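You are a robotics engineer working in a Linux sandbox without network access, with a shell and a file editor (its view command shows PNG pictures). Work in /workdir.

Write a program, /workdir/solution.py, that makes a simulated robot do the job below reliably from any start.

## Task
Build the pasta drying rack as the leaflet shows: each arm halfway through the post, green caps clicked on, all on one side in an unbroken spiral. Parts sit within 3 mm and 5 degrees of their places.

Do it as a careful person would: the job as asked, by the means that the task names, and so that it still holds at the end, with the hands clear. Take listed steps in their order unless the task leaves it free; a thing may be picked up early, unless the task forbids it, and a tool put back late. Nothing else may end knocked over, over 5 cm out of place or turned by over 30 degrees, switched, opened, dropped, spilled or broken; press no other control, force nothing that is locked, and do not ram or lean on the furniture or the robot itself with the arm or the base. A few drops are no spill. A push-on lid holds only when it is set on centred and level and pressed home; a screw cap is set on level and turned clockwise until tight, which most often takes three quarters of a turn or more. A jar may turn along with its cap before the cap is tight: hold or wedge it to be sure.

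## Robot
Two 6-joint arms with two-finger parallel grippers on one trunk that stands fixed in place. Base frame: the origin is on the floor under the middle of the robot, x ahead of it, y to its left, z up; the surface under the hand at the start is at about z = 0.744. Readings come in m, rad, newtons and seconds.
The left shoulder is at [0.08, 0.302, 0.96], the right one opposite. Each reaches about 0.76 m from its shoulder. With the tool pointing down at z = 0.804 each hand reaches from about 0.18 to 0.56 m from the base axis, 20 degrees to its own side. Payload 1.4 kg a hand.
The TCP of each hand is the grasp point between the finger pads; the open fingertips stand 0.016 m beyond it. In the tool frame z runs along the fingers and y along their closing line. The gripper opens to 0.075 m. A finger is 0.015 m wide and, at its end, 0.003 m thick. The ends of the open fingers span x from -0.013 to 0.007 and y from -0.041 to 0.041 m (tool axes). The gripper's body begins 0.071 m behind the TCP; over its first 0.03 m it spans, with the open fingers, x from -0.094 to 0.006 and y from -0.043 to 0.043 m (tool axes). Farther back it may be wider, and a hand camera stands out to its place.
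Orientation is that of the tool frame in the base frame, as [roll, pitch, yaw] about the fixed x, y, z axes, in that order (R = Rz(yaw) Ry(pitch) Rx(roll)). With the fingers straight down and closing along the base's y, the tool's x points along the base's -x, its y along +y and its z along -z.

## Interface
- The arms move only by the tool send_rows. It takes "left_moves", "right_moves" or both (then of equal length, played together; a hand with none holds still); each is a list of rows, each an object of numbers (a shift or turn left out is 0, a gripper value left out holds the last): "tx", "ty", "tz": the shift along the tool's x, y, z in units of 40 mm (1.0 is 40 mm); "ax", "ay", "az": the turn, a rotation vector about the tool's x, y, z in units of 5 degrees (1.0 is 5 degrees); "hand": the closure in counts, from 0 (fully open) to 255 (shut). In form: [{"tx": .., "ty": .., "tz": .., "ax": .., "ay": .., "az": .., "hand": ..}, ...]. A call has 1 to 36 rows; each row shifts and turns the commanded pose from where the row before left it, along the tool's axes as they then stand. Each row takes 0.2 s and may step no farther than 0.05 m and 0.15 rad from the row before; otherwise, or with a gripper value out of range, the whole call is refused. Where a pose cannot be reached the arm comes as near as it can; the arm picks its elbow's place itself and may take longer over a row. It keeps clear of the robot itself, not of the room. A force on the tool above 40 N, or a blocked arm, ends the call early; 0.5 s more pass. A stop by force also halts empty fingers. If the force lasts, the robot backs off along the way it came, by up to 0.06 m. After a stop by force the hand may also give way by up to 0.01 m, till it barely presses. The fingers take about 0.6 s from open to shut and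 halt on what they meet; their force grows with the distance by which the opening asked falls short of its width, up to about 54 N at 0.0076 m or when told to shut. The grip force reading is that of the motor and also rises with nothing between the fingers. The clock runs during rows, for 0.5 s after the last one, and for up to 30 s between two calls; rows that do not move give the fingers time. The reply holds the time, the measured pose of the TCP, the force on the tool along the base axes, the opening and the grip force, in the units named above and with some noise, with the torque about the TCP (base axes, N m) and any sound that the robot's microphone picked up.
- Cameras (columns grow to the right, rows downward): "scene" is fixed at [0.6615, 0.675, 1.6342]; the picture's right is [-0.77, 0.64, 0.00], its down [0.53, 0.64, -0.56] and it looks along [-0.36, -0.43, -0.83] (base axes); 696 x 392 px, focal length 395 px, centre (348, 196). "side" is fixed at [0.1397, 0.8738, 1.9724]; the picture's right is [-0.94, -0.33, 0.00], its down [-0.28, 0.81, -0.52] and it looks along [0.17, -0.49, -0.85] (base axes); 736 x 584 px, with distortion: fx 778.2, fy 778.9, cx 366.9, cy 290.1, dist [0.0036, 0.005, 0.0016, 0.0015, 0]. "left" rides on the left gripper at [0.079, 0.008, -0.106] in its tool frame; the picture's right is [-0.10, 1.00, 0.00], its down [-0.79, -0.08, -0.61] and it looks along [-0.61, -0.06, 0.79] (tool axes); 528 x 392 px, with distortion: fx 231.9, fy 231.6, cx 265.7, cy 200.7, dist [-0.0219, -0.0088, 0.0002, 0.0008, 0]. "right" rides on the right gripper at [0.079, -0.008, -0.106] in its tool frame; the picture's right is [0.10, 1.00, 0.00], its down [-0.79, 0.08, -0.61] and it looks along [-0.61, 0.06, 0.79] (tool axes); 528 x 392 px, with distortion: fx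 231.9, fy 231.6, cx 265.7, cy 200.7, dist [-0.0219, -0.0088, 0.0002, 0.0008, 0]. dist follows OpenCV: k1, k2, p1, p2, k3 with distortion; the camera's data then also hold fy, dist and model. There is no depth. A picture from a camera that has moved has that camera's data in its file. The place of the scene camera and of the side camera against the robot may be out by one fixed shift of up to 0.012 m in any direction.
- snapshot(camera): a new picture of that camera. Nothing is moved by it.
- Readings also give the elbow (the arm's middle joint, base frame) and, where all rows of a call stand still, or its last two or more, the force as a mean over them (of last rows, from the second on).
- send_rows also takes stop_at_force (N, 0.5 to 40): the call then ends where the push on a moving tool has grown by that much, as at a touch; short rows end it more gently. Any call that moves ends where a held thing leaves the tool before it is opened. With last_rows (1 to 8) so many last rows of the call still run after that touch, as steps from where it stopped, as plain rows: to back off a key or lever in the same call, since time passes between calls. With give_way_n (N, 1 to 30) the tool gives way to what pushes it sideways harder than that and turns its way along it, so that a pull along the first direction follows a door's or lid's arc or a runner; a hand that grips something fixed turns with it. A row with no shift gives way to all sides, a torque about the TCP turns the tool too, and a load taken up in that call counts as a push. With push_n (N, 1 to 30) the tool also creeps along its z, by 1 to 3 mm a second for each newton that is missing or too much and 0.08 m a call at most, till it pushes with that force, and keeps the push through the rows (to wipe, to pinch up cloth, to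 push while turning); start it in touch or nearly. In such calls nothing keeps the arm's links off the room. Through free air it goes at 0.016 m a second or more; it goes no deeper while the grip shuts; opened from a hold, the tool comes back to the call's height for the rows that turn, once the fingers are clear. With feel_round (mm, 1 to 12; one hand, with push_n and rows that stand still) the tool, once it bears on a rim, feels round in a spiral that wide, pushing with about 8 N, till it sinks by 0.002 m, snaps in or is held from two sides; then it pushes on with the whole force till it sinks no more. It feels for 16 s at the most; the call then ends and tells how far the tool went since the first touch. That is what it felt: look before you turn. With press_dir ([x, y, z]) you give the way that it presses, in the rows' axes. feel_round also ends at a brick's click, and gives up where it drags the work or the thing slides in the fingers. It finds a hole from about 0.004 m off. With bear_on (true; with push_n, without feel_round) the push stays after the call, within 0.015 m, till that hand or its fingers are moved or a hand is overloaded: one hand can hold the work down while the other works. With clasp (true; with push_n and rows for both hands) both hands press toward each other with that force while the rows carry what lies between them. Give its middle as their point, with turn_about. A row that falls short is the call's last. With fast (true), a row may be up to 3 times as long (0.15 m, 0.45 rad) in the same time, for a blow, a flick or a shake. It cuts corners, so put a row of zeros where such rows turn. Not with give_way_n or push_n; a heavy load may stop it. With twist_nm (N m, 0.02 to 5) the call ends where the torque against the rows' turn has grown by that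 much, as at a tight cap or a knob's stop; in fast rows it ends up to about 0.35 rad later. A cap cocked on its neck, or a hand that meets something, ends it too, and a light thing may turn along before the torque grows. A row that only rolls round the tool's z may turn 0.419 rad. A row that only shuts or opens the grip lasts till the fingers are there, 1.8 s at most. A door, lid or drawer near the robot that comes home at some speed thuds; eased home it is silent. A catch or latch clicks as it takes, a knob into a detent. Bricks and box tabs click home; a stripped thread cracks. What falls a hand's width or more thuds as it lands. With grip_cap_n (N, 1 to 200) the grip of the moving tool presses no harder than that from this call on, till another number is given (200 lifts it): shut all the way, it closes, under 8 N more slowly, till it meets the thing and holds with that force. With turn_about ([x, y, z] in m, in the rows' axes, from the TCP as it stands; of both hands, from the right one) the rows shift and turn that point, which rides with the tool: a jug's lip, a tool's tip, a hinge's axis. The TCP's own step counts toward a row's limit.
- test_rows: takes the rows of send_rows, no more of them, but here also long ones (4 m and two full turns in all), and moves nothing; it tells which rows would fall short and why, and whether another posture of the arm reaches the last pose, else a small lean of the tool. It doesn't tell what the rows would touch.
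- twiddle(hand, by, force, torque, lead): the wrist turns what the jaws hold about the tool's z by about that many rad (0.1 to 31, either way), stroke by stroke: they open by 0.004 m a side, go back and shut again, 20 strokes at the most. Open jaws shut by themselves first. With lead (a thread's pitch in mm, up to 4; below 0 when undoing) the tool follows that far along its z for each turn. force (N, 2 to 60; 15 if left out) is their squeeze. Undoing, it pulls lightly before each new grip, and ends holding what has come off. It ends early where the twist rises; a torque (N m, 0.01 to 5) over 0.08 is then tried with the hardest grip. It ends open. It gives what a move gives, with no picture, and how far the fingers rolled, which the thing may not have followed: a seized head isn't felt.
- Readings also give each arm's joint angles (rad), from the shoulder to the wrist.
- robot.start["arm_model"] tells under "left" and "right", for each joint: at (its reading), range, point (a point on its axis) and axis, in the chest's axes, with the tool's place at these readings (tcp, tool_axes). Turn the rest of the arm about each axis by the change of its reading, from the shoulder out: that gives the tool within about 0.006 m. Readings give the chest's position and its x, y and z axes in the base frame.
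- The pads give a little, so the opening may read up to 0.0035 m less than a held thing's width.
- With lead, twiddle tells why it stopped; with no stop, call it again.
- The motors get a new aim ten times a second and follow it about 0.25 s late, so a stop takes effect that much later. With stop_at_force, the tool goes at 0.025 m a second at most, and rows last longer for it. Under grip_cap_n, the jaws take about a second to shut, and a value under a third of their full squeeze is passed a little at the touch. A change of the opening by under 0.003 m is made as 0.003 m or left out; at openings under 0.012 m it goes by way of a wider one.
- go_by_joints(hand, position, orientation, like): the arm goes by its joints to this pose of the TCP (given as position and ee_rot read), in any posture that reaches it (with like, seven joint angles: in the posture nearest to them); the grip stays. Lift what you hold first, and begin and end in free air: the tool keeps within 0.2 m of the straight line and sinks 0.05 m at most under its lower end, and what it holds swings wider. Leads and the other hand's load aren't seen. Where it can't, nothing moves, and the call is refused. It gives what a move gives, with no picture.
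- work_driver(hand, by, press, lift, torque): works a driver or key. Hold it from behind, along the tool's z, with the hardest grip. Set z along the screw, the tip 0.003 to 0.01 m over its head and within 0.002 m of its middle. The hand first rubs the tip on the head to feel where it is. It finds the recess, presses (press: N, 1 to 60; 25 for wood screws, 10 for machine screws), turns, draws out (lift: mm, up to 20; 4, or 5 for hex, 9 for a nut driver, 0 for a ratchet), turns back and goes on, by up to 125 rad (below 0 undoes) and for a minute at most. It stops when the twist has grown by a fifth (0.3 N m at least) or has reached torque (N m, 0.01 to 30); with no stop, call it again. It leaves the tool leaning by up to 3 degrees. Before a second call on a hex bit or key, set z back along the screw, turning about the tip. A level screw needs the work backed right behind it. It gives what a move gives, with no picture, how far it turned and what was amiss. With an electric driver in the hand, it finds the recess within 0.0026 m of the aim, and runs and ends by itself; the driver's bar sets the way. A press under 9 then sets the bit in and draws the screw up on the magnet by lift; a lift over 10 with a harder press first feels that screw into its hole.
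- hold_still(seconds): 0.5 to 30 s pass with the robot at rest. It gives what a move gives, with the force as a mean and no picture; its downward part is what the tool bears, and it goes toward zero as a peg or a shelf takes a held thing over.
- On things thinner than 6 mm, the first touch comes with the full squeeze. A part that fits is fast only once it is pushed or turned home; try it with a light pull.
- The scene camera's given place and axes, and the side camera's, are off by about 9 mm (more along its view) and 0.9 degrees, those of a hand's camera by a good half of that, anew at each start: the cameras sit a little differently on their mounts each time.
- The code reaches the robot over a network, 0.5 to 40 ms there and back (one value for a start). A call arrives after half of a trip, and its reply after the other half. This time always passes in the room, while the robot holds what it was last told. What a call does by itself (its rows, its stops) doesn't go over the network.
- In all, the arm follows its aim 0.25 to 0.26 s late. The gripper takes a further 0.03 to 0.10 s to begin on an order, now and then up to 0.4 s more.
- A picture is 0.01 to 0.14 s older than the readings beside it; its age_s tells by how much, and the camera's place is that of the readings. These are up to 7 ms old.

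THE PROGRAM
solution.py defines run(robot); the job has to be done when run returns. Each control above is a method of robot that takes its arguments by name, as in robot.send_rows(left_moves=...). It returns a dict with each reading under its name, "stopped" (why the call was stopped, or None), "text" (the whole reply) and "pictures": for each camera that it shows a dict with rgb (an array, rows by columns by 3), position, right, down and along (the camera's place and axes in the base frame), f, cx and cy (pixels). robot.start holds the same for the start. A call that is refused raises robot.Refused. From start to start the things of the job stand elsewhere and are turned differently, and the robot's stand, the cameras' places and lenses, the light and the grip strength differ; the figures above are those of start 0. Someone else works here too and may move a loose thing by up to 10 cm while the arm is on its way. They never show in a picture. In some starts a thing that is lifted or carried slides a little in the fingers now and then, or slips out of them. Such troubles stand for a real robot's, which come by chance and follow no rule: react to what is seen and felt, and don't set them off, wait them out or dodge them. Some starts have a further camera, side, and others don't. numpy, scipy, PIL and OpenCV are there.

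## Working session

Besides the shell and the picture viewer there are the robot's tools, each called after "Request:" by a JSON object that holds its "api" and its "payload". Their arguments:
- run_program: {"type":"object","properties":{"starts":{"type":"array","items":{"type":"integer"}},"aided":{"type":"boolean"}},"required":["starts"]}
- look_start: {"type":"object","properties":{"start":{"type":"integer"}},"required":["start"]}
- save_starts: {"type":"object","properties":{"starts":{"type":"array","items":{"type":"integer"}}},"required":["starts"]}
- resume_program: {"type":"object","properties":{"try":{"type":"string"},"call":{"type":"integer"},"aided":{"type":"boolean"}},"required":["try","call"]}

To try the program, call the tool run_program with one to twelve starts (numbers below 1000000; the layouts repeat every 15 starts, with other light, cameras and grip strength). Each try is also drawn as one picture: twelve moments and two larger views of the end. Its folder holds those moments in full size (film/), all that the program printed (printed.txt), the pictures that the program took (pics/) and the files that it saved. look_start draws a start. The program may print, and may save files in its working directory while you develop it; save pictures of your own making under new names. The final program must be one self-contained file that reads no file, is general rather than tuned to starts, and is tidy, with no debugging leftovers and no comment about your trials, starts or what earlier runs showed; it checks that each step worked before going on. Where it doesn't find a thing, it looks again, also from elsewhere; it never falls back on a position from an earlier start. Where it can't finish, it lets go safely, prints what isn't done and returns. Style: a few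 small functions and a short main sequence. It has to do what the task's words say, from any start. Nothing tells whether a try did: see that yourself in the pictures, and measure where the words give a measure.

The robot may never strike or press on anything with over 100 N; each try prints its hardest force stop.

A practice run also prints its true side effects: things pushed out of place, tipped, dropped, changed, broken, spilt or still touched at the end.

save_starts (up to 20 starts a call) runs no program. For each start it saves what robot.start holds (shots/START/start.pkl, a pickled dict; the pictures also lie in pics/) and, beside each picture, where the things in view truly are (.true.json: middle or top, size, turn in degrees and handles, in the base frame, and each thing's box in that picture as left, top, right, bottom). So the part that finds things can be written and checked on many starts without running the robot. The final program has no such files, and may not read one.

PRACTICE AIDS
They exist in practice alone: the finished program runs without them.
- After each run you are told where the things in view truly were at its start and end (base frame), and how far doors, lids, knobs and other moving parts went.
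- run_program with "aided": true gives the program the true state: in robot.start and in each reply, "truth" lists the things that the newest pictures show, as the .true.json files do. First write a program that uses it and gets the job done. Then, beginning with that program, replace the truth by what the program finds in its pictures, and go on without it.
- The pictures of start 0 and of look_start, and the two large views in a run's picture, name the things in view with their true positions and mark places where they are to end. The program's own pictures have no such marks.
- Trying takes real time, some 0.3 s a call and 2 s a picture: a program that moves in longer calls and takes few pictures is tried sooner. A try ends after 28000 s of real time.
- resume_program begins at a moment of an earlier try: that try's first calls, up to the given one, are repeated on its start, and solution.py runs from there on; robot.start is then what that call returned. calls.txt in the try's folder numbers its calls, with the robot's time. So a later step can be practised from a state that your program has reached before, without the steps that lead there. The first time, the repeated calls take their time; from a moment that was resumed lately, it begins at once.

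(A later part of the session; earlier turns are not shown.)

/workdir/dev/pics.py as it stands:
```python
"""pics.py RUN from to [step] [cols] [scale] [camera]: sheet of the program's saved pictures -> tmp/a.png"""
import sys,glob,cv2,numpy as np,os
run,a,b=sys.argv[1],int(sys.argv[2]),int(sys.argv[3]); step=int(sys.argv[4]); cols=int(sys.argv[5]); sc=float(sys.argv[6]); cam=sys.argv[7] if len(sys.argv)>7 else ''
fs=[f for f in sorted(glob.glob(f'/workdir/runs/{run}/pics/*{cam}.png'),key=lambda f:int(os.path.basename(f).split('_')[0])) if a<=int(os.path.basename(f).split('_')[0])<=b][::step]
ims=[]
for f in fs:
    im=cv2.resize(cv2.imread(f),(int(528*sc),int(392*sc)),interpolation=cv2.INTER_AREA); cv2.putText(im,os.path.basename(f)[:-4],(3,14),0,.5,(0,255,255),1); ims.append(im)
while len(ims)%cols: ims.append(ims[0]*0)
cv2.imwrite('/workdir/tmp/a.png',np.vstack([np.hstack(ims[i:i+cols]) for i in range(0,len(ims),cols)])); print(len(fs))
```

```bash
cd /workdir && cat src/g_rig.py
```

```text
# ---------------------------------------------------------------- moving and looking

ARMS, CAPS = [f"arm {k}" for k in range(6)], [f"cap {k}" for k in range(6)]
PLAY_ON_REST = spread((0.3, 0.5, 2.5), (0.3, 0.1, 0.1))
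EMPTY = 0.006


def rows_between(A, B):
    """The fewest rows that lead from one tool pose to another."""
    count = int((norm(offset(A, B).reshape(2, 3), axis=1) / [0.049, 0.148]).max()) + 1
    stations = [between(A, B, share) for share in np.linspace(0, 1, count + 1)]
    steps = [offset(A, B) / np.repeat([0.04, 5 * DEG], 3) for A, B in zip(stations, stations[1:])]
    return [dict(zip(("tx", "ty", "tz", "ax", "ay", "az"), step.tolist())) for step in steps]


def paced(hand, path, speed):
    """Joint angles, one set for each row, along a finely divided path; it starts and ends gently."""
    tools = [link_poses(FOOT[hand], q)[-1] for q in path]
    steps = np.array([norm(offset(A, B).reshape(2, 3), axis=1) for A, B in zip(tools, tools[1:])])
    done = np.r_[0, np.cumsum((steps / [0.2 * speed, 0.62 * speed]).max(1) + 1e-6)]
    index = np.arange(1, int(done[-1] + min(done[-1], 2)) + 2)
    share = np.cumsum(np.minimum(np.minimum(index, index[::-1]), 3))
    return np.array([np.interp(done[-1] * share / share[-1], done, angles) for angles in np.transpose(path)]).T


def viewpoints(limb, target, axis, distances, pitches, earlier):
    """Tool poses that aim the camera at a point of a rod; first come those across any earlier views, else the rod."""
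    views = []
    for distance, yaw, pitch, aside in itertools.product(distances, range(-140, 141, 20), pitches, (-25, 0, 25)):
        gaze = tool_pose(target, yaw * DEG, pitch * DEG) @ pose(-distance * Z)
        T = gaze @ pose(turn=aside * DEG * X) @ pose(turn=16 * DEG * Y) @ pose(-limb.mount[:3, 3])
        q = limb.angles(T)
        if leeway(q) > 0.08:
            rays = [(tool @ limb.mount)[:3, 3] - target for tool in (T, *earlier)]
            knowledge = sum((np.eye(3) - np.outer(unit(ray), unit(ray))) / (ray @ ray) for ray in rays)
            doubt, endwise = np.sqrt(np.trace(inv(knowledge + 3 * np.eye(3)))), 0 if earlier else gaze[:3, 2] @ axis
            views.append((doubt + 0.05 * span(q, limb.q) + 0.0004 * abs(aside) + 0.2 * endwise ** 2, T))
    return [T for _, T in sorted(views, key=lambda view: view[0])]


class Rig:
    """The robot, together with what it knows of itself and of the things on the table."""

    def __init__(self, robot):
        self.robot, self.reply, self.world, self.terrain = robot, robot.start, World(), Terrain()
        self.casts, self.limbs, self.threaded, self.taken_from = {}, {}, {}, {}
        self.spot, self.setbacks, self.doubtful, self.fallen = None, 0, set(), set()
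        self.clicked, self.at_rest = False, True
        for camera, data in robot.start["pictures"].items():
            self.casts[camera], given = colour_cast(data), Picture(camera, data).given_pose
            if camera in HANDS:
                self.limbs[camera] = Limb(self.world, camera, tool_reading(robot.start, camera), given)
            else:
                self.world.put(camera + " camera", None, given, spread(10, 0.7))
        self.world.put("trunk", None, pose(), shape=TRUNK)
        self.world.put("table", None, pose(0.742 * Z), spread(8 * Z, 0))
        for name, shape in {"base": BASE, "post": POST, "post rest": POST_REST, "arm rest": ARM_REST,
                            **dict.fromkeys(CAPS, CAP)}.items():
            self.world.put(name, "table", NOWHERE, shape=shape)
        for i, name in enumerate(ARMS):
            place = pose(np.array([0, 45 * (2.5 - i), 20]) * MM) @ LYING
            self.world.put(name, "arm rest", place, PLAY_ON_REST, ARM)
            self.world.seat(name, "arm rest", place, PLAY_ON_REST)

    def held(self, hand):
        return next(iter(self.world.on(hand)), None)

    def take_in(self, reply, at_rest=False):
        self.reply, self.at_rest = reply, at_rest
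        self.clicked |= "snap" in reply["text"] or "click" in reply["text"]
        for hand, limb in self.limbs.items():
            limb.width = reply[hand + "_grip_width"]
            limb.follow(tool_reading(reply, hand))

    def reset_aim(self, hand):
        """Rows count from the motors' last aim; where that is in doubt, it is set to where the arm is."""
        limb = self.limbs[hand]
        limb.aim, limb.aim_known, limb.push = tool_reading(self.reply, hand), True, TOUCHING
        with contextlib.suppress(self.robot.Refused):
            self.take_in(self.robot.go_by_joints(hand=hand, position=list(self.reply[hand + "_position"]),
                                                 orientation=list(self.reply[hand + "_ee_rot"])))

    def send(self, rows):
        """Plays the rows of one hand or both."""
        try:
            self.take_in(self.robot.send_rows(**{hand + "_moves": rows[hand] for hand in rows}))
        except self.robot.Refused as refusal:
            for hand in rows:
                self.limbs[hand].aim_known = False
            raise Setback(refusal) from refusal
        for hand in rows:
            self.limbs[hand].aim_known &= not self.reply["stopped"] and "out of reach" not in self.reply["text"]
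        for hand, limb in self.limbs.items():
            if (name := self.held(hand)) and limb.width < EMPTY:
                self.release(name)
                limb.aim_known = False
                self.lose(name)
                raise Setback(f"{name} slipped out of the {hand} hand")
        if self.reply["stopped"]:
            raise Setback("an arm was stopped on its way")

    def release(self, name):
        """Takes in that a thing is left to its seat or to the table."""
        seat = self.world.frames[name].seat
        self.world.attach(name, seat[0] if seat else "table")
        self.world.unsettle([name], 1.5)

    def lose(self, name):
        """Takes in that a thing may have fallen, unless it has a seat."""
        self.doubtful.add(name)
        if not self.world.frames[name].seat:
            self.fallen.add(name)
            self.world.put(name, "table", NOWHERE)

    def drive(self, aims):
        """Sends the motors of one arm or both through these sets of angles."""
        rows = {}
        for hand, angles in aims.items():
            tools = [self.limbs[hand].aim] + [link_poses(FOOT[hand], q)[-1] for q in angles]
            rows[hand], self.limbs[hand].aim = sum(map(rows_between, tools, tools[1:]), []), tools[-1]
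        count = max(map(len, rows.values()))
        for first in range(0, count, 36):
            self.send({hand: (rows[hand] + [{}] * count)[first:min(first + 36, count)] for hand in rows})

    def follow(self, paths, pushes):
        """Drives along paths of joint angles; a hand with a push bears on something."""
        for hand in paths:
            if not self.limbs[hand].aim_known:
                self.reset_aim(hand)
        self.drive({hand: self.limbs[hand].aims(path, pushes.get(hand)) for hand, path in paths.items()})
        for hand in paths:
            limb = self.limbs[hand]
            if limb.lag() > (0.07 if pushes.get(hand) else 0.025):
                limb.aim_known = False
                raise Setback(f"the {hand} arm did not get where it was sent")
            if not pushes.get(hand):
                limb.learn_drift()

    def space(self, hand, **options):
        return Space(self.limbs[hand], self.terrain, **options)

    def travel(self, hand, T):
        """Brings the tool to a pose by a way that keeps clear of everything."""
        limb = self.limbs[hand]
        route, limb.refuge = self.space(hand).route(limb.angles(T)), None
        limb.aim_known &= span(limb.q, limb.wanted) < 0.01
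        if span(route[0], route[-1]) > 0.008:
            rows = [paced(hand, np.linspace(a, b, 20), 0.21) for a, b in zip(route, route[1:])]
            self.follow({hand: np.vstack(rows)}, {})
        limb.refuge = T

    def glide(self, hand, *poses, speed=0.08, push=None):
        """Moves the tool through these poses on straight lines."""
        self.follow({hand: paced(hand, self.limbs[hand].line(poses), speed)}, {hand: push})

    def settle(self, hand, T, place, tolerance):
        """Nudges the tool toward T until its miss at a place, in mm along that place's axes, is small; gives it."""
        for attempt in range(10):
            miss = offset(place, self.world[hand] @ inv(T) @ place)[:3] / MM
            LOG('   settle', hand, miss)  # DEV
            if norm(miss / tolerance) < 1 + attempt / 8:
                break
            self.glide(hand, T)
        return norm(miss)

    def grip(self, hand, width):
        """Opens or shuts the fingers; gives the opening that they come to."""
        closure = {"hand": float(np.clip(255 * (1 - width / 0.075), 0, 255))}
        self.limbs[hand].shut = width == 0
        self.send({hand: [closure, closure]})
        return self.limbs[hand].width

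    def picture(self, camera):
        """A new picture; as it is older than its readings, the arms first have to come to rest."""
        if not self.at_rest:
            self.take_in(self.robot.hold_still(seconds=0.5), at_rest=True)
        picture = Picture(camera, self.robot.snapshot(camera=camera)["pictures"][camera], self.casts[camera])
        if camera in HANDS:
            self.limbs[camera].sight(picture)
        return picture

    def check(self, camera, names, moved=1.0, if_in_view=False):
        """Fits all parts to a new picture. The named ones, which may have moved by so many mm, must show."""
        world, picture = self.world, self.picture(camera)
        if if_in_view:
            names = [name for name in names if len(Outline(world, picture, [name]).pixels) >= 10]
        world.unsettle(names, moved)
        shares = fit(world, picture, world.parts())
        for name in names:
            if shares.get(name, 0) < 0.5 and not fit_nearby(world, picture, name):
                self.doubtful.add(name)
                raise Setback(name + " did not show where expected")
        return picture

    def viewpoint(self, hand, name, points, distances=(0.18, 0.23, 0.3), pitches=(0, 20, 40, 58, 74),
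                  earlier=(), reserved=()):
        """A tool pose in which a hand's camera sees these points of a rod, keeping out of the reserved bodies."""
        points, space = apply(self.world[name], points), self.space(hand, reserved=reserved)
        others = self.world.copy()
        others.put(hand + " foot", None, NOWHERE)
        for part in others.parts(name):
            others.frames[part].shape = None
        for T in viewpoints(self.limbs[hand], points.mean(0), self.world[name][:3, 2], distances, pitches, earlier):
            others.put(hand, None, T)
            camera = others[hand + " camera"]
            x, y, z = apply(inv(camera), points).T
            framed = (np.abs(x) < 0.95 * z) & (np.abs(y) < 0.72 * z)
            if framed.all() and not others.hidden(camera[:3, 3], points).any() and space.merit(T) > 0.012:
                return T
        raise NoWay(f"the {hand} hand gets no view of {name}")

    def look_from(self, hand, *subject, **options):
        """Takes a hand to its best viewpoint and gives that."""
        view = self.viewpoint(hand, *subject, **options)
        self.travel(hand, view)
        return view

    def cross_views(self, hand, *subject, **options):
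        """Two viewpoints that together tell where a rod is; the second sees it from the side."""
        side = self.viewpoint(hand, *subject, **options)
        return self.viewpoint(hand, *subject, earlier=[side], **options), side
```

```bash
cd /workdir && ls runs/042_start64513/pics | grep png | sort -n | tail -75 | tr '\n' ' '; python3 dev/pics.py 042_start64513 1005 1075 1 4 0.75
```

```text
1007_left.png 1010_left.png 1017_right.png 1021_right.png 1030_left.png 1037_left.png 1042_left.png 1046_left.png 1052_left.png 1055_left.png 1066_right.png 1069_right.png 1075_left.png 1076_right.png 1080_left.png 1085_left.png 1100_scene.png 1101_side.png 1102_left.png 1103_right.png 1104_scene.png 1105_right.png 1106_left.png 1107_side.png 1110_left.png 1113_left.png 1116_scene.png 1117_side.png 1118_left.png 1119_right.png 1122_right.png 1125_right.png 1130_left.png 1135_scene.png 1136_side.png 1137_left.png 1138_right.png 1141_right.png 1144_right.png 1148_left.png 1153_left.png 1159_left.png 1162_scene.png 1163_side.png 1164_left.png 1165_right.png 1168_left.png 1171_right.png 1176_left.png 1179_left.png 1182_left.png 1187_scene.png 1188_side.png 1189_left.png 1190_right.png 1193_left.png 1196_right.png 1203_scene.png 1204_side.png 1205_left.png 1206_right.png 1209_left.png 1212_right.png 1218_scene.png 1219_side.png 1220_left.png 1221_right.png 1224_left.png 1227_right.png 1233_scene.png 1234_side.png 1235_left.png 1236_right.png 1239_left.png 1242_right.png 13
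```

View /workdir/tmp/a.png

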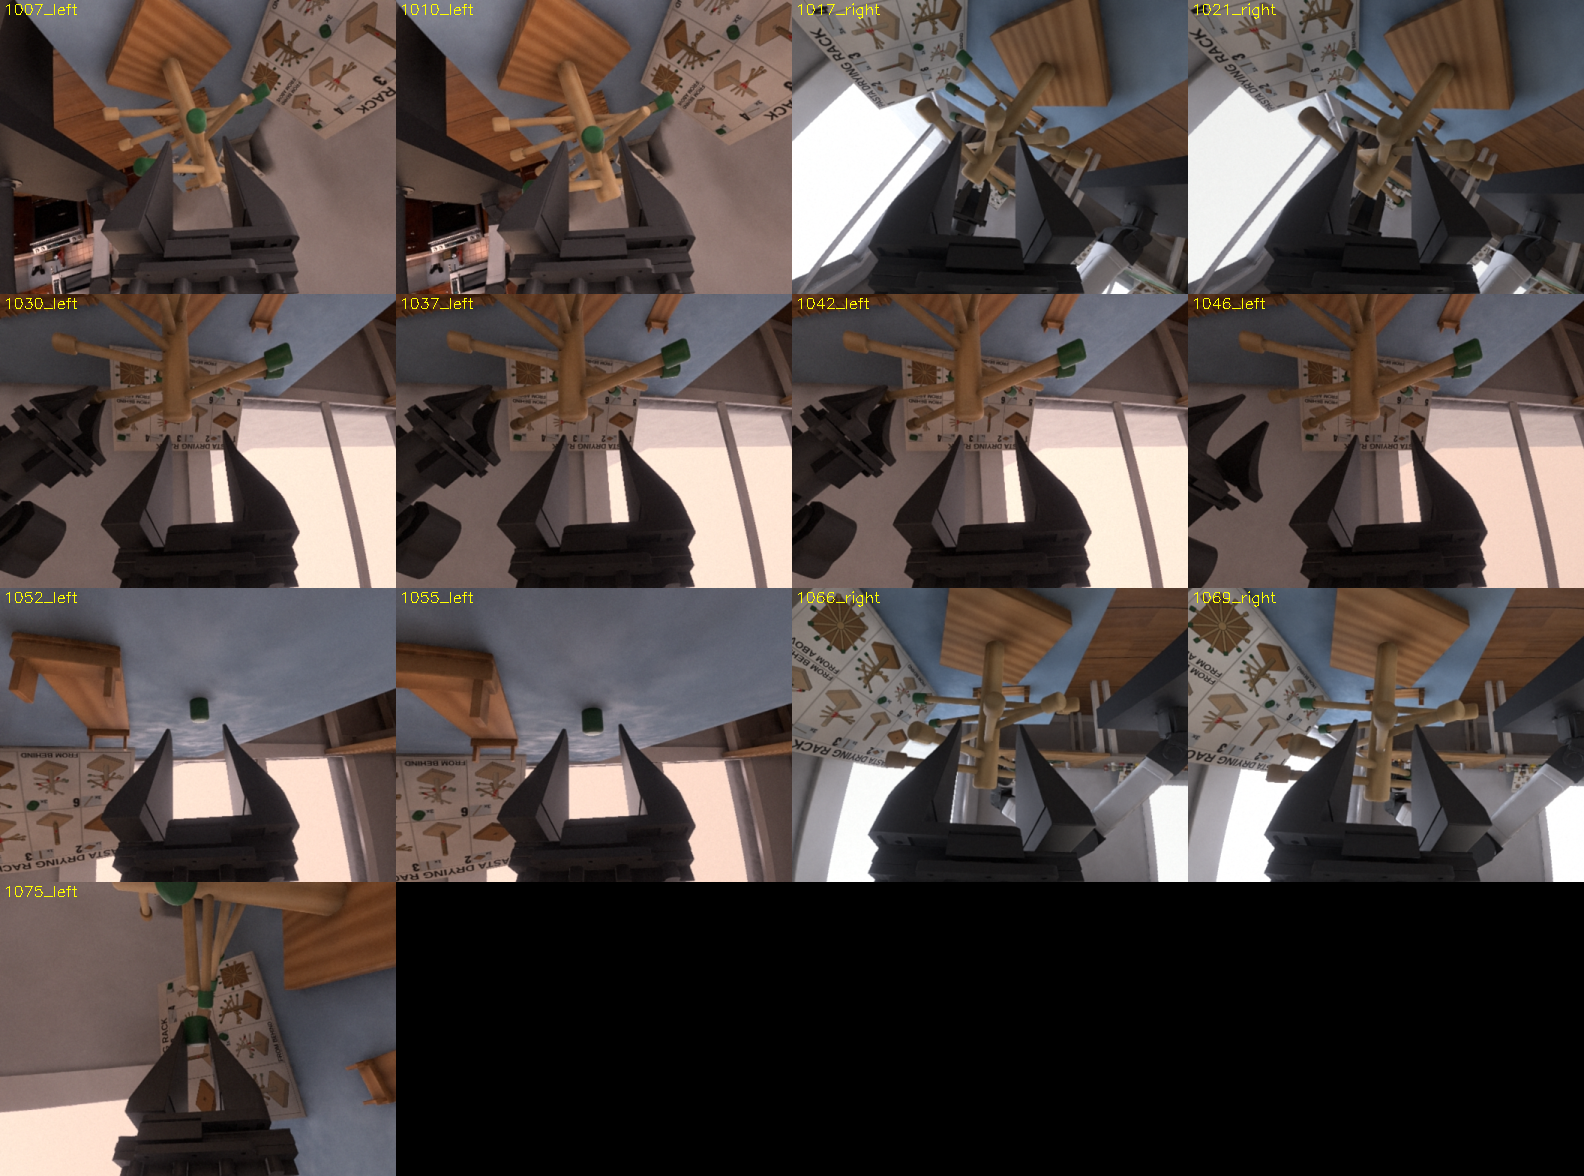

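```bash
cd /workdir && ls src; wc -l src/*; cat src/j_*.py
```

```text
a_geometry.py
b_shapes.py
c_vision.py
d_armmodel.py
e_find.py
f_plan.py
g_rig.py
h_survey.py
i_handling.py
j_post.py
k_arms.py
l_caps.py
m_main.py
z_dev.py
   109 src/a_geometry.py
   130 src/b_shapes.py
   406 src/c_vision.py
   133 src/d_armmodel.py
   237 src/e_find.py
   122 src/f_plan.py
   221 src/g_rig.py
   191 src/h_survey.py
   264 src/i_handling.py
   213 src/j_post.py
   319 src/k_arms.py
   233 src/l_caps.py
   160 src/m_main.py
     2 src/z_dev.py
  2740 total
# ---------------------------------------------------------------- the post

POST_PINCH = np.array([-0.004, 0, -0.001])
TENON_TIP = pose(-TENON_LENGTH * MM * Z, np.pi * X)
PLAY_IN_SOCKET = spread((0.4, 0.4, 0.5), (0.8, 0.8, 2))
RACK_RADIUS = np.sqrt(2) * BASE_HALF * MM
HANDY_SPOT, HANDY_HEADING = np.array([0.48, 0.01]), 78 * DEG


def hole(k):
    """The pose that arm k is to have in the post's frame."""
    return pose(HOLE_HEIGHTS[k] * MM * Z, HOLE_TURNS[k] * Z) @ LYING


def hole_heading(post, k):
    return heading((post @ hole(k))[:3, 2])


def over_socket(quarter, gap=-TENON_LENGTH):
    return pose((TENON_LENGTH + gap) * MM * Z, quarter * np.pi / 2 * Z)


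def stand_post(world, quarter):
    """Takes in that the post stands in the base; of its two like sides, the one to the left is to have the caps."""
    quarter += 2 * (not -35 * DEG < hole_heading(world["base"] @ over_socket(quarter), 0) < 145 * DEG)
    world.put("post", "base", over_socket(quarter), PLAY_IN_SOCKET)
    world.seat("post", "base", over_socket(quarter), PLAY_IN_SOCKET)


def seated_quarter(world):
    return round(heading(world.frames["post"].local[:3, 0]) / (np.pi / 2))


def find_post_in_socket(world, picture):
    """A post that left the hand may have dropped into its socket."""
    trial = world.copy()
    stand_post(trial, 0)
    if shown(trial, picture, ["post"], fit(trial, picture, ["base", "post"])) > 0.8:
        world.become(trial)


def holes_shown(world, picture, roll):
    """How clearly the post's holes show where it would have them if it were rolled by so many degrees."""
    post, camera = world["post"] @ pose(turn=roll * DEG * Z), world[picture.camera]
    mouths = np.array([post @ hole(k) @ pose(turn=end * X) @ pose((POST_RADIUS + 0.5) * MM * Z)
                       for k in range(6) for end in (0, np.pi)])
    points, eye = mouths[:, :3, 3], camera[:3, 3]
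    pixels = np.array([picture.project(apply(inv(camera), points + step * post[:3, 2])) for step in (0, -0.012, 0.012)])
    facing = np.sum(unit(eye - points) * mouths[:, :3, 2], axis=1) > 0.5
    seen = facing & picture.holds(pixels[0]) & ~world.hidden(eye, points)
    middle, *beside = sample(picture.light, pixels)
    contrast = (norm(beside - middle, axis=2) / norm(beside, axis=2)).min(0)
    return np.sum(np.minimum(contrast, 0.5)[seen] - 0.2)


def roll_post_to_its_holes(world, picture):
    """The outline hardly tells how the post is rolled; the dark mouths of its holes do."""
    seated = "post" in world.on("base")
    scores = {roll: holes_shown(world, picture, roll) - 0.15 * (roll % 90 > 0)
              for roll in range(0, 180, 90 if seated else 5)}
    roll = max(scores, key=scores.get)
    LOG('   holes', roll, round(scores[roll], 2), round(scores[0], 2), round(scores[90], 2))  # DEV
    if scores[roll] > max(scores[0], 0) + 0.3:
        if seated:
            stand_post(world, seated_quarter(world) + 1)
        else:
            world.relabel("post", pose(turn=roll * DEG * Z))
            world.loosen("post", spread(0, 5 * Z))


def seating_poses(world, grasp, quarter):
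    over, home = (world["base"] @ over_socket(quarter, gap) @ grasp for gap in (25, -TENON_LENGTH))
    return over, home, backed(home)


def handy_quarters(rig):
    """The ways round in which the post can stand in its socket and leave room for threading the first arm."""
    merits = [np.clip(first_arm_merit(rig, quarter), 0, 0.02) for quarter in (0, 1)]
    LOG('  quarters', np.array(merits) / MM)  # DEV
    return [quarter for quarter in range(4) if merits[quarter % 2] == max(merits)]


def seating_merit(rig, quarters, hand, grasp):
    room = later_space(rig, hand, holding(rig.world, hand, "post", grasp), POST_OPENING)
    return max(room.merit(*seating_poses(rig.world, grasp, quarter)) for quarter in quarters)


def take_post(rig, quarters):
    """Takes the post, if it can be done with a grasp that can also seat it."""
    world, spaces = rig.world, {hand: rig.space(hand, width=POST_OPENING) for hand in HANDS}

    def merit_now(option):
        return picking_merit(spaces[option[0]], world["post"] @ option[1])

    def merit(option):
        return merit_now(option) > 0 and min(merit_now(option), seating_merit(rig, quarters, *option) - 0.004)

    options = [((abs(along - 140) + abs(pitch - 95) + 50 * (hand == RIGHT)) * 1e-4,
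                (hand, rod_grasp(along, pitch, from_the_top(world["post"]), POST_PINCH)))
               for hand in HANDS for along in (100, 115, 130, 145, 160) for pitch in range(45, 121, 5)]
    world.loosen("post", spread(0, 3 * Z))
    try:
        hand, grasp = best_of(options, merit, "take the post", 0.012)
    except NoWay:
        hand, grasp = best_of(options, merit_now, "take the post", 0.012)
    pick(rig, hand, "post", grasp)


def seat_post(rig, hand, quarters):
    world, room, watcher = rig.world, later_space(rig, hand, rig.world, POST_OPENING), OTHER[hand]
    grasp = inv(world["post"]) @ world[hand]
    headings = {quarter: hole_heading(world["base"] @ over_socket(quarter), 0) for quarter in quarters}
    options = [(0.005 * abs(wrap(headings[quarter] - HANDY_HEADING, np.pi)), quarter) for quarter in quarters]
    quarter = best_of(options, lambda option: room.merit(*seating_poses(world, grasp, option)), "seat the post", 0.025)
    bring(rig, hand, raised(world["base"] @ over_socket(quarter, 0), 0.025))
    way = rig.space(hand).swept(*seating_poses(world, inv(world["post"]) @ world[hand], quarter))
    views = rig.cross_views(watcher, "post", [apply(TENON_TIP, 0.015 * Z)], pitches=(22, 35, 50), reserved=way)
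    feel_in(rig, hand, "base", over_socket(quarter, 0) @ TENON_TIP, TENON_TIP, depth=3, force=2.5, views=views)
    for force in (10, 18, 25):
        for share in (0, 1, 0):
            home = tool_for(world, hand, "post", world["base"] @ over_socket(quarter))
            rig.glide(hand, home, speed=0.04, push=(apply(world[hand], POST_PINCH), -share * force * Z))
        rig.check(watcher, ["base", "post"])
        LOG('post miss', offset(world["base"] @ over_socket(quarter), world["post"]) / spread(1, 1))  # DEV
        if offset(world["base"], world["post"])[2] < 0.0035:
            stand_post(world, quarter)
            return let_go(rig, hand)
    raise Setback("the post did not go home")


def mount_post(rig):
    """Seats the post; a hand that cannot do so with the grasp that it has passes it to the other."""
    world, quarters = rig.world, handy_quarters(rig)
    if "post" in world.on("table"):
        take_post(rig, quarters)
    for _ in range(3):
        hand = world.frames["post"].parent
        if hand in HANDS:
            grasp = inv(world["post"]) @ world[hand]
            if seating_merit(rig, quarters, hand, grasp) > 0.004:
                seat_post(rig, hand, quarters)
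            else:
                hand_over(rig, hand, rod_grasp(*((125, 92) if grasp[2, 3] > 0.18 else (240, 115)), 0, POST_PINCH),
                          later_merit=functools.partial(seating_merit, rig, quarters, OTHER[hand]))
    if "post" not in world.on("base"):
        raise Setback("the post is not in the base")
    for hand in HANDS:
        rig.check(hand, ["base", "post"], if_in_view=True)
    park(rig, RIGHT)


def work_spot(rig):
    """The nearest place between the arms where the rack has room to turn."""
    world = rig.world
    others = [body for name, body in world.bodies("table").items() if name not in CAPS + ["post"] + world.parts("base")]
    room = distance_to(footprint(others) | (rig.terrain.height > 0.025)) - RACK_RADIUS
    cost = np.maximum(norm(GRID - HANDY_SPOT, axis=2), 0.04) + 0.3 * norm(GRID - world["base"][:2, 3], axis=2)
    cost += 8 * np.maximum(0.012 - room, 0) + 8 * np.maximum(0.115 - rig.terrain.inland, 0)
    LOG('spot', GRID.reshape(-1, 2)[cost.argmin()] / MM, round(room.flat[cost.argmin()] / MM), round(rig.terrain.inland.flat[cost.argmin()] / MM))  # DEV
    return GRID.reshape(-1, 2)[cost.argmin()]


def racks_ground(rig):
    """The cells that the base slides over, and those that the finished rack screens from the left arm."""
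    way = hull(footprint([(BASE, pose([*share * (rig.spot - rig.world["base"][:2, 3]), 0]) @ rig.world["base"])
                          for share in (0, 1)]))
    rays, rack = GRID - FOOT[LEFT][:2, 3], rig.spot - FOOT[LEFT][:2, 3]
    nearest = unit(rays) * np.clip(unit(rays) @ rack, 0, norm(rays, axis=2))[..., None]
    return grown(way, 0.025) | (norm(nearest - rack, axis=2) < 0.19)


def hold_post(rig, *shifts):
    """Grips the standing post low down, in a way that allows for these shifts."""
    world, space = rig.world, rig.space(LEFT, width=POST_OPENING)
    free = rig.space(LEFT, width=POST_OPENING, without=world.parts("base"))

    def merit(grasp):
        T = world["post"] @ grasp
        later = [free.merit(pose(shift) @ T, pose(shift) @ backed(T)) for shift in shifts]
        return min([space.merit(T, backed(T, 0.025), backed(T)), *later])

    facing = heading(apply(inv(world["post"]), FOOT[LEFT][:3, 3])) / DEG + 180
    grasps = [(along * 1e-4 + abs(aside) * 4e-5, rod_grasp(along, 90 + pitch, facing + aside, POST_PINCH))
              for along, pitch in ((45, 35), (60, 28), (80, 20), (100, 12)) for aside in range(-60, 61, 15)]
    take_hold(rig, LEFT, "post", best_of(grasps, merit, "hold the post", 0.014))


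def slide_rack(rig):
    """Slides the rack by its post to where both hands can work on it."""
    world = rig.world
    if norm(rig.spot - world["base"][:2, 3]) < 0.012:
        return
    hold_post(rig, np.r_[rig.spot - world["base"][:2, 3], 0])
    for _ in range(4):
        way, pinch = np.r_[rig.spot - world["base"][:2, 3], 0], apply(world[LEFT], POST_PINCH)
        LOG('slide', way / MM)  # DEV
        if norm(way) < 0.008:
            break
        try:
            rig.glide(LEFT, pose(way) @ world[LEFT], speed=0.06, push=(pinch, 8 * unit(way)))
            rig.glide(LEFT, world[LEFT], push=TOUCHING)
        finally:
            move_rack(world, apply(world[LEFT], POST_PINCH) - pinch, 0)
        rig.check(LEFT, ["post", "base"], 5)
    let_go(rig, LEFT)
    rig.check(LEFT, ["post", "base"], 2)


def move_rack(world, shift, turn):
    """Takes in that the rack has slid and turned on the table."""
    frame = world.frames["base"]
    frame.local, world.known = pose(shift * (X + Y)) @ frame.local @ pose(turn=turn * Z), {}
    return world
```

```bash
cd /workdir && python3 dev/pics.py 042_start64513 1075 1113 1 4 0.9
```

```text
14
```

View /workdir/tmp/a.png

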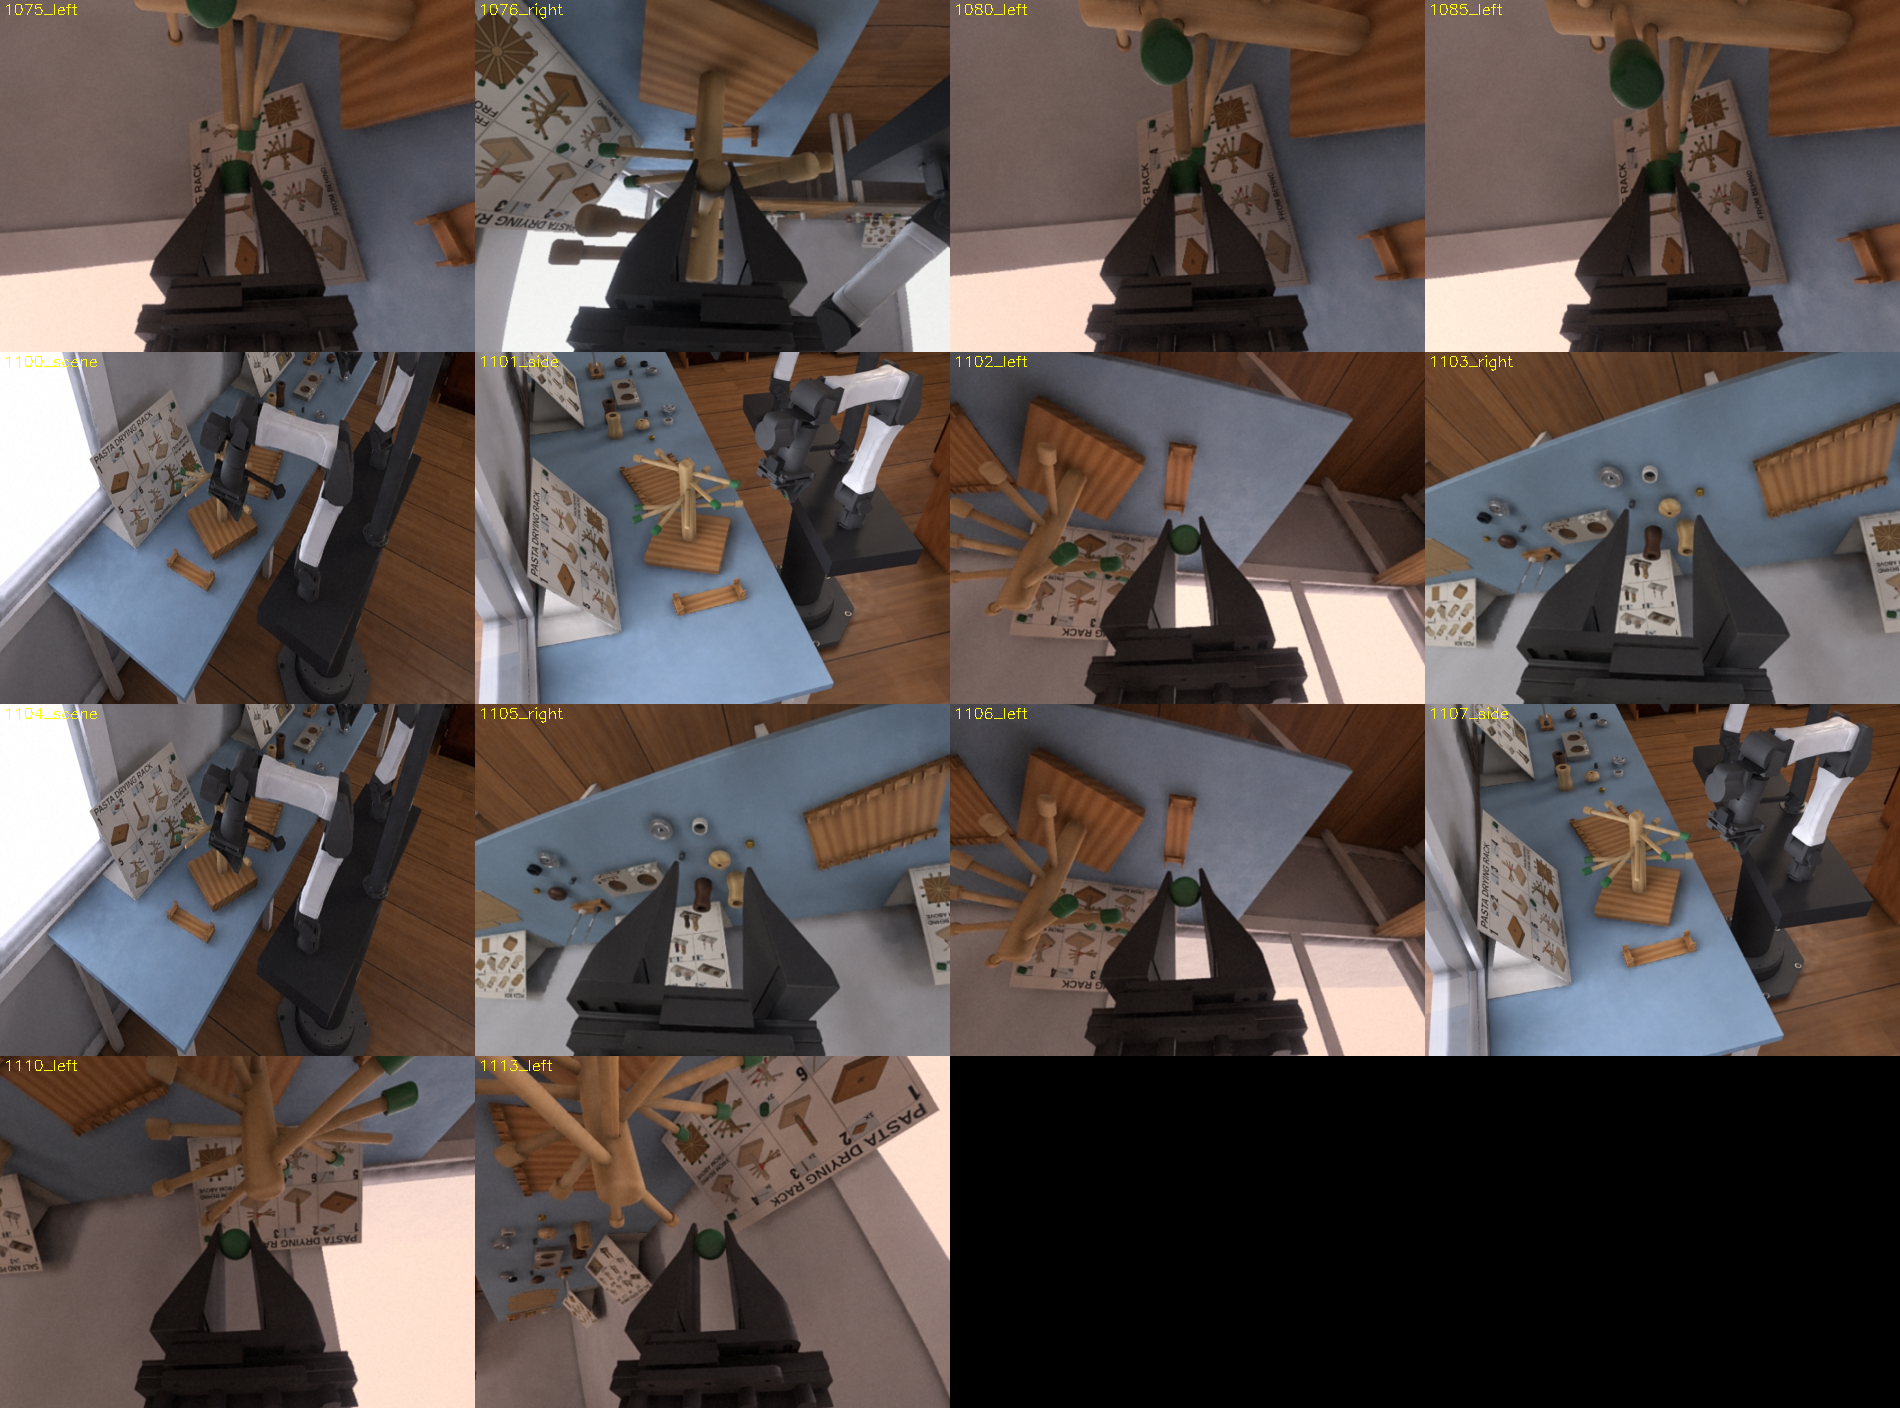

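```bash
cd /workdir && cat src/l_caps.py
```

```text
# ---------------------------------------------------------------- caps

MOUTH = pose(-CAP_HALF * MM * Z, np.pi * X)
CAP_DEPTH = ARM_TIP + CAP_HALF - CAP_SEAT
PLAY_ON_ARM = spread((0.1, 0.1, 0.3), (0.3, 0.3, 1000))


def on_tip(depth, roll):
    return pose((ARM_TIP + CAP_HALF - depth) * MM * Z, roll * DEG * Z)


def capping_poses(arm_pose, grasp, roll):
    near, home = (arm_pose @ on_tip(depth, roll) @ grasp for depth in (-30, CAP_DEPTH))
    return near, home, backed(home)


def cap_grasps(world, cap, hand=LEFT):
    """Grasps of a loose cap, with their costs; one that is upside down is taken so that it can be tipped over."""
    at, axis = world[cap][:3, 3], world[cap][:3, 2]
    yaw = heading(at - FOOT[hand][:3, 3])
    asides, pitches, lift = (0, -25, 25, -50, 50, -75, 75), (110, 95, 80, 70, 60, 50, 44, 38), 0.001
    if axis[2] < -0.7:
        pitches = 128, 120, 56, 50, 44, 38
    elif axis[2] < 0.7:
        asides, pitches, lift = [wrap(heading(end * axis) - yaw) / DEG for end in (1, -1)], range(40, 131, 10), 0.002
    return [(abs(pitch - 70) * 1e-4 + abs(aside) * 4e-5,
             inv(world[cap]) @ tool_pose(at + lift * Z, yaw + aside * DEG, pitch * DEG) @ pose(-PINCH))
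            for pitch in pitches for aside in asides]


def loose_caps(world):
    return [cap for cap in CAPS if cap in world.on("table")]


def plan_cap(rig, arm):
    """The loose cap, and the grasp, that suit an arm best."""
    world, space = rig.world, later_space(rig, LEFT, rig.world)

    def merit(option):
        cap, grasp = option
        now = 2 * picking_merit(space, world[cap] @ grasp)
        later = (space.merit(*capping_poses(world[arm], grasp, roll)) for roll in range(0, 360, 15))
        return now > 0 and min(now, max(later) + 0.004)

    caps = at_hand(world, loose_caps(world))
    options = [(cost, (cap, grasp)) for cap in caps for cost, grasp in cap_grasps(world, cap)]
    return best_of(options, merit, "take a cap", 0.015)


def squeeze(rig, arm, force):
    """Both hands push toward each other along an arm."""
    tip, along = (rig.world[arm] @ TIP)[:3, 3], rig.world[arm][:3, 2]
    rig.follow({hand: [limb.wanted] * 3 for hand, limb in rig.limbs.items()},
               {hand: (tip, -SIDE[hand] * force * along) for hand in HANDS})


def press_cap(rig, arm):
    """Presses the cap in the left hand onto an arm, which the right hand holds against it, until it clicks."""
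    world, cap, room = rig.world, rig.held(LEFT), later_space(rig, LEFT, rig.world)
    grasp = inv(world[cap]) @ world[LEFT]
    roll = best_roll(room, functools.partial(capping_poses, world[arm], grasp), "put on " + cap)

    def tool(depth):
        return tool_for(world, LEFT, cap, world[arm] @ on_tip(depth, roll))

    rig.travel(LEFT, tool(-30))
    hold_end(rig, RIGHT, arm, HEAD)
    world.attach(arm, RIGHT)
    world.loosen(arm, spread(0.7, (0.4, 0.4, 0)))
    rig.check(LEFT, [cap], 3)
    rig.check(RIGHT, [])
    rig.glide(LEFT, tool(-12))
    CHECKPOINT(rig, f'cap{arm[-1]}_lined')  # DEV
    rig.clicked = False
    feel_in(rig, LEFT, arm, on_tip(0, roll) @ MOUTH, MOUTH, depth=10, force=0.5)
    rig.glide(LEFT, tool(CAP_DEPTH), push=TOUCHING)
    before = {hand: world[hand][:3, 3] for hand in HANDS}
    for force in range(6, 43, 6):
        if not rig.clicked and all(norm(world[hand][:3, 3] - before[hand]) < 0.018 for hand in HANDS):
            squeeze(rig, arm, force)
            LOG('  squeeze', force, offset(world[arm], world[cap])[:3] / MM, rig.reply['left_ft_force'], rig.reply['right_ft_force'])  # DEV
    squeeze(rig, arm, 0)
    if not rig.clicked:
        raise Setback(cap + " did not click on")
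    world.put(cap, arm, on_tip(CAP_DEPTH, 0))
    world.seat(cap, arm, on_tip(CAP_DEPTH, 0), PLAY_ON_ARM)
    let_go(rig, LEFT)
    rig.check(LEFT, [cap], 3)
    centre_and_let_go(rig, RIGHT, arm, moved=2)


# ---------------------------------------------------------------- bringing the caps to hand

CAP_PLACE, CAP_REACH = np.array([0.52, 0.36]), 0.6


def handy_ground(rig):
    """The cells from which the left hand can easily take a cap, also beside the finished rack."""
    cramped = grown(rig.terrain.height > 0.02, 0.07) | racks_ground(rig)
    return (norm(GRID - FOOT[LEFT][:2, 3], axis=2) < CAP_REACH) & ~cramped


def awkward_caps(rig):
    """The caps that are upside down, far out or in the rack's way, nearest first."""
    world, handy = rig.world, handy_ground(rig)
    caps = [cap for cap in loose_caps(world) if world[cap][2, 2] < -0.7 or not handy[cells(world[cap][:3, 3])]]
    return sorted(set(caps) - set(missing(world, caps)), key=lambda cap: norm(world[cap][:3, 3] - FOOT[LEFT][:3, 3]))


def moving_grasp(rig, hand, cap):
    """A grasp with which this hand can take a cap, if there is one."""
    space = later_space(rig, hand, rig.world)
    with contextlib.suppress(NoWay):
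        return best_of(cap_grasps(rig.world, cap, hand), lambda grasp: 2 * picking_merit(space, rig.world[cap] @ grasp),
                       "move " + cap, 0.015)
    return None


def cap_places(rig, hand, tilt):
    """Handy places for the held cap, tilted by so many degrees; the right hand leaves it on the base for the left."""
    world, cap, stance = rig.world, rig.held(hand), resting(rig.world, hand, tilt)
    if hand == LEFT:
        return bare_places(rig, cap, stance, CAP_PLACE, ~handy_ground(rig))
    side = max((X, Y, -X, -Y), key=lambda side: side @ world["base"][1, :3])
    return [(0, world["base"] @ pose(0.065 * side) @ T) for T in all_round(stance, 24)]


def set_cap_down(rig, hand):
    """Stands the held cap in a handy place or, if the grasp does not allow that, lays it there."""
    cap = rig.held(hand)
    for tilt in (0, 90, -90, 115, -115):
        with contextlib.suppress(NoWay):
            put_down(rig, hand, cap_places(rig, hand, tilt))
            break
    else:
        raise NoWay("no way to put down " + cap)
    if tilt:
        rig.lose(cap)
        look_again(rig)


def gather_caps(rig):
    """Sets awkward caps down in handy places; those that only the right hand can take go by way of the base."""
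    world = rig.world
    for cap in [*world.on(LEFT), *world.on(RIGHT), *awkward_caps(rig)]:
        for hand in (LEFT, RIGHT, LEFT):
            if cap in awkward_caps(rig) and not rig.held(hand) and (grasp := moving_grasp(rig, hand, cap)) is not None:
                pick(rig, hand, cap, grasp)
            if rig.held(hand) in CAPS:
                set_cap_down(rig, hand)


def way_to_go(rig):
    """For each cell, how far a cap has to slide from there, round what is in the way, to handy ground."""
    room = distance_to(footprint(body for name, body in rig.world.bodies("table").items() if name not in CAPS))
    free = (room > 0.014) & (rig.terrain.height < 0.02) & (rig.terrain.inland > 0.02)
    reached, way = handy_ground(rig) & free, 2 * np.maximum(0.032 - room, 0)
    for _ in range(40):
        way += 0.01 * ~reached
        reached = grown(reached, 0.012) & free
    return way


def rake(rig, cap):
    """Draws a cap nearer with the arm in the left hand, whose head slides on the table and serves as a hook."""
    world, arm, at, way = rig.world, rig.held(LEFT), rig.world[cap][:3, 3], way_to_go(rig)
    whole, sweeping, hand_alone = rig.space(LEFT), rig.space(LEFT, without=CAPS), rig.space(LEFT, without=[arm])

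    def beside(slant):
        return pose(at, (heading(at - FOOT[LEFT][:3, 3]) + slant * DEG) * Z)

    def pull(slant, angle, length):
        return beside(slant)[:3, :3] @ [-np.sin(angle * DEG), np.sign(slant) * np.cos(angle * DEG), 0] * length * MM

    def tool(slant, roll, shift):
        laid = pose(turn=-87.5 * DEG * Y) @ pose(0.102 * Z, roll * DEG * Z)
        return tool_for(world, LEFT, arm, pose(shift - pull(slant, 0, ARM_RADIUS + CAP_RADIUS)) @ beside(slant) @ laid)

    @functools.cache
    def starting_merit(slant, roll):
        start = tool(slant, roll, pull(slant, 0, -12) + 0.01 * Z)
        return whole.merit(start, raised(start))

    def merit(option):
        start = starting_merit(*option[:2])
        if start <= 0.003:
            return start
        end = raised(tool(*option), 0.01)
        return min(start, sweeping.merit(end, raised(end)), hand_alone.merit(end))

    options, slants = [], [*range(-85, -19, 5), *range(20, 86, 5)]
    for slant, angle, length in itertools.product(slants, (0, 20, 40, 55), (60, 40, 25)):
        track = way[cells(at + np.linspace(0, pull(slant, angle, length), 6))]
        if track[-1] < track[0] and track.max() < track[0] + 0.015:
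            options += [(0.2 * track[-1] + 3e-5 * abs(angle - 15), (slant, roll, pull(slant, angle, length)))
                        for roll in range(0, 360, 10)]
    slant, roll, shift = best_of(options, merit, "rake in " + cap, 0.008)
    LOG('rake', slant, roll, at[:2] // MM, shift[:2] // MM)  # DEV
    rig.travel(LEFT, raised(tool(slant, roll, pull(slant, 0, -12))))
    world.unsettle([arm, cap], 3)
    rig.check(LEFT, [])
    start, touch, end = (tool(slant, roll, step - 0.002 * Z) for step in (pull(slant, 0, -12), 0, shift))
    rig.glide(LEFT, raised(start, 0.027))
    rig.glide(LEFT, start, touch, end, pose(pull(slant, 20, -8)) @ end, speed=0.025, push=TOUCHING)
    withdraw(rig, LEFT, raised(world[LEFT]))
    MOCK_RAKE(rig, cap, shift)  # DEV
    for name in awkward_caps(rig):
        world.put(name, "table", NOWHERE)
    survey(rig, {name: AS_LAID_OUT[name] for name in loose_caps(world)})
    rig.doubtful -= set(CAPS)


def rake_any(rig):
    """Makes one stroke at a cap that the left hand cannot take; tells whether there was one to make."""
    for cap in awkward_caps(rig):
        if moving_grasp(rig, LEFT, cap) is None:
            with contextlib.suppress(NoWay):
                rake(rig, cap)
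                return True
    return False


def fetch_far_caps(rig, arm, k):
    """The arm that is meant for hole k first serves the left hand as a rake for caps beyond its reach."""
    gather_caps(rig)
    for _ in range(3):
        if any(moving_grasp(rig, LEFT, cap) is None for cap in awkward_caps(rig)):
            hand_over(rig, RIGHT, BY_THE_TIP[0])
            strokes = next(count for count in itertools.count() if count == 12 or not rake_any(rig))
            regrip_arm(rig, arm, k)
            gather_caps(rig)
            if not strokes:
                return
```

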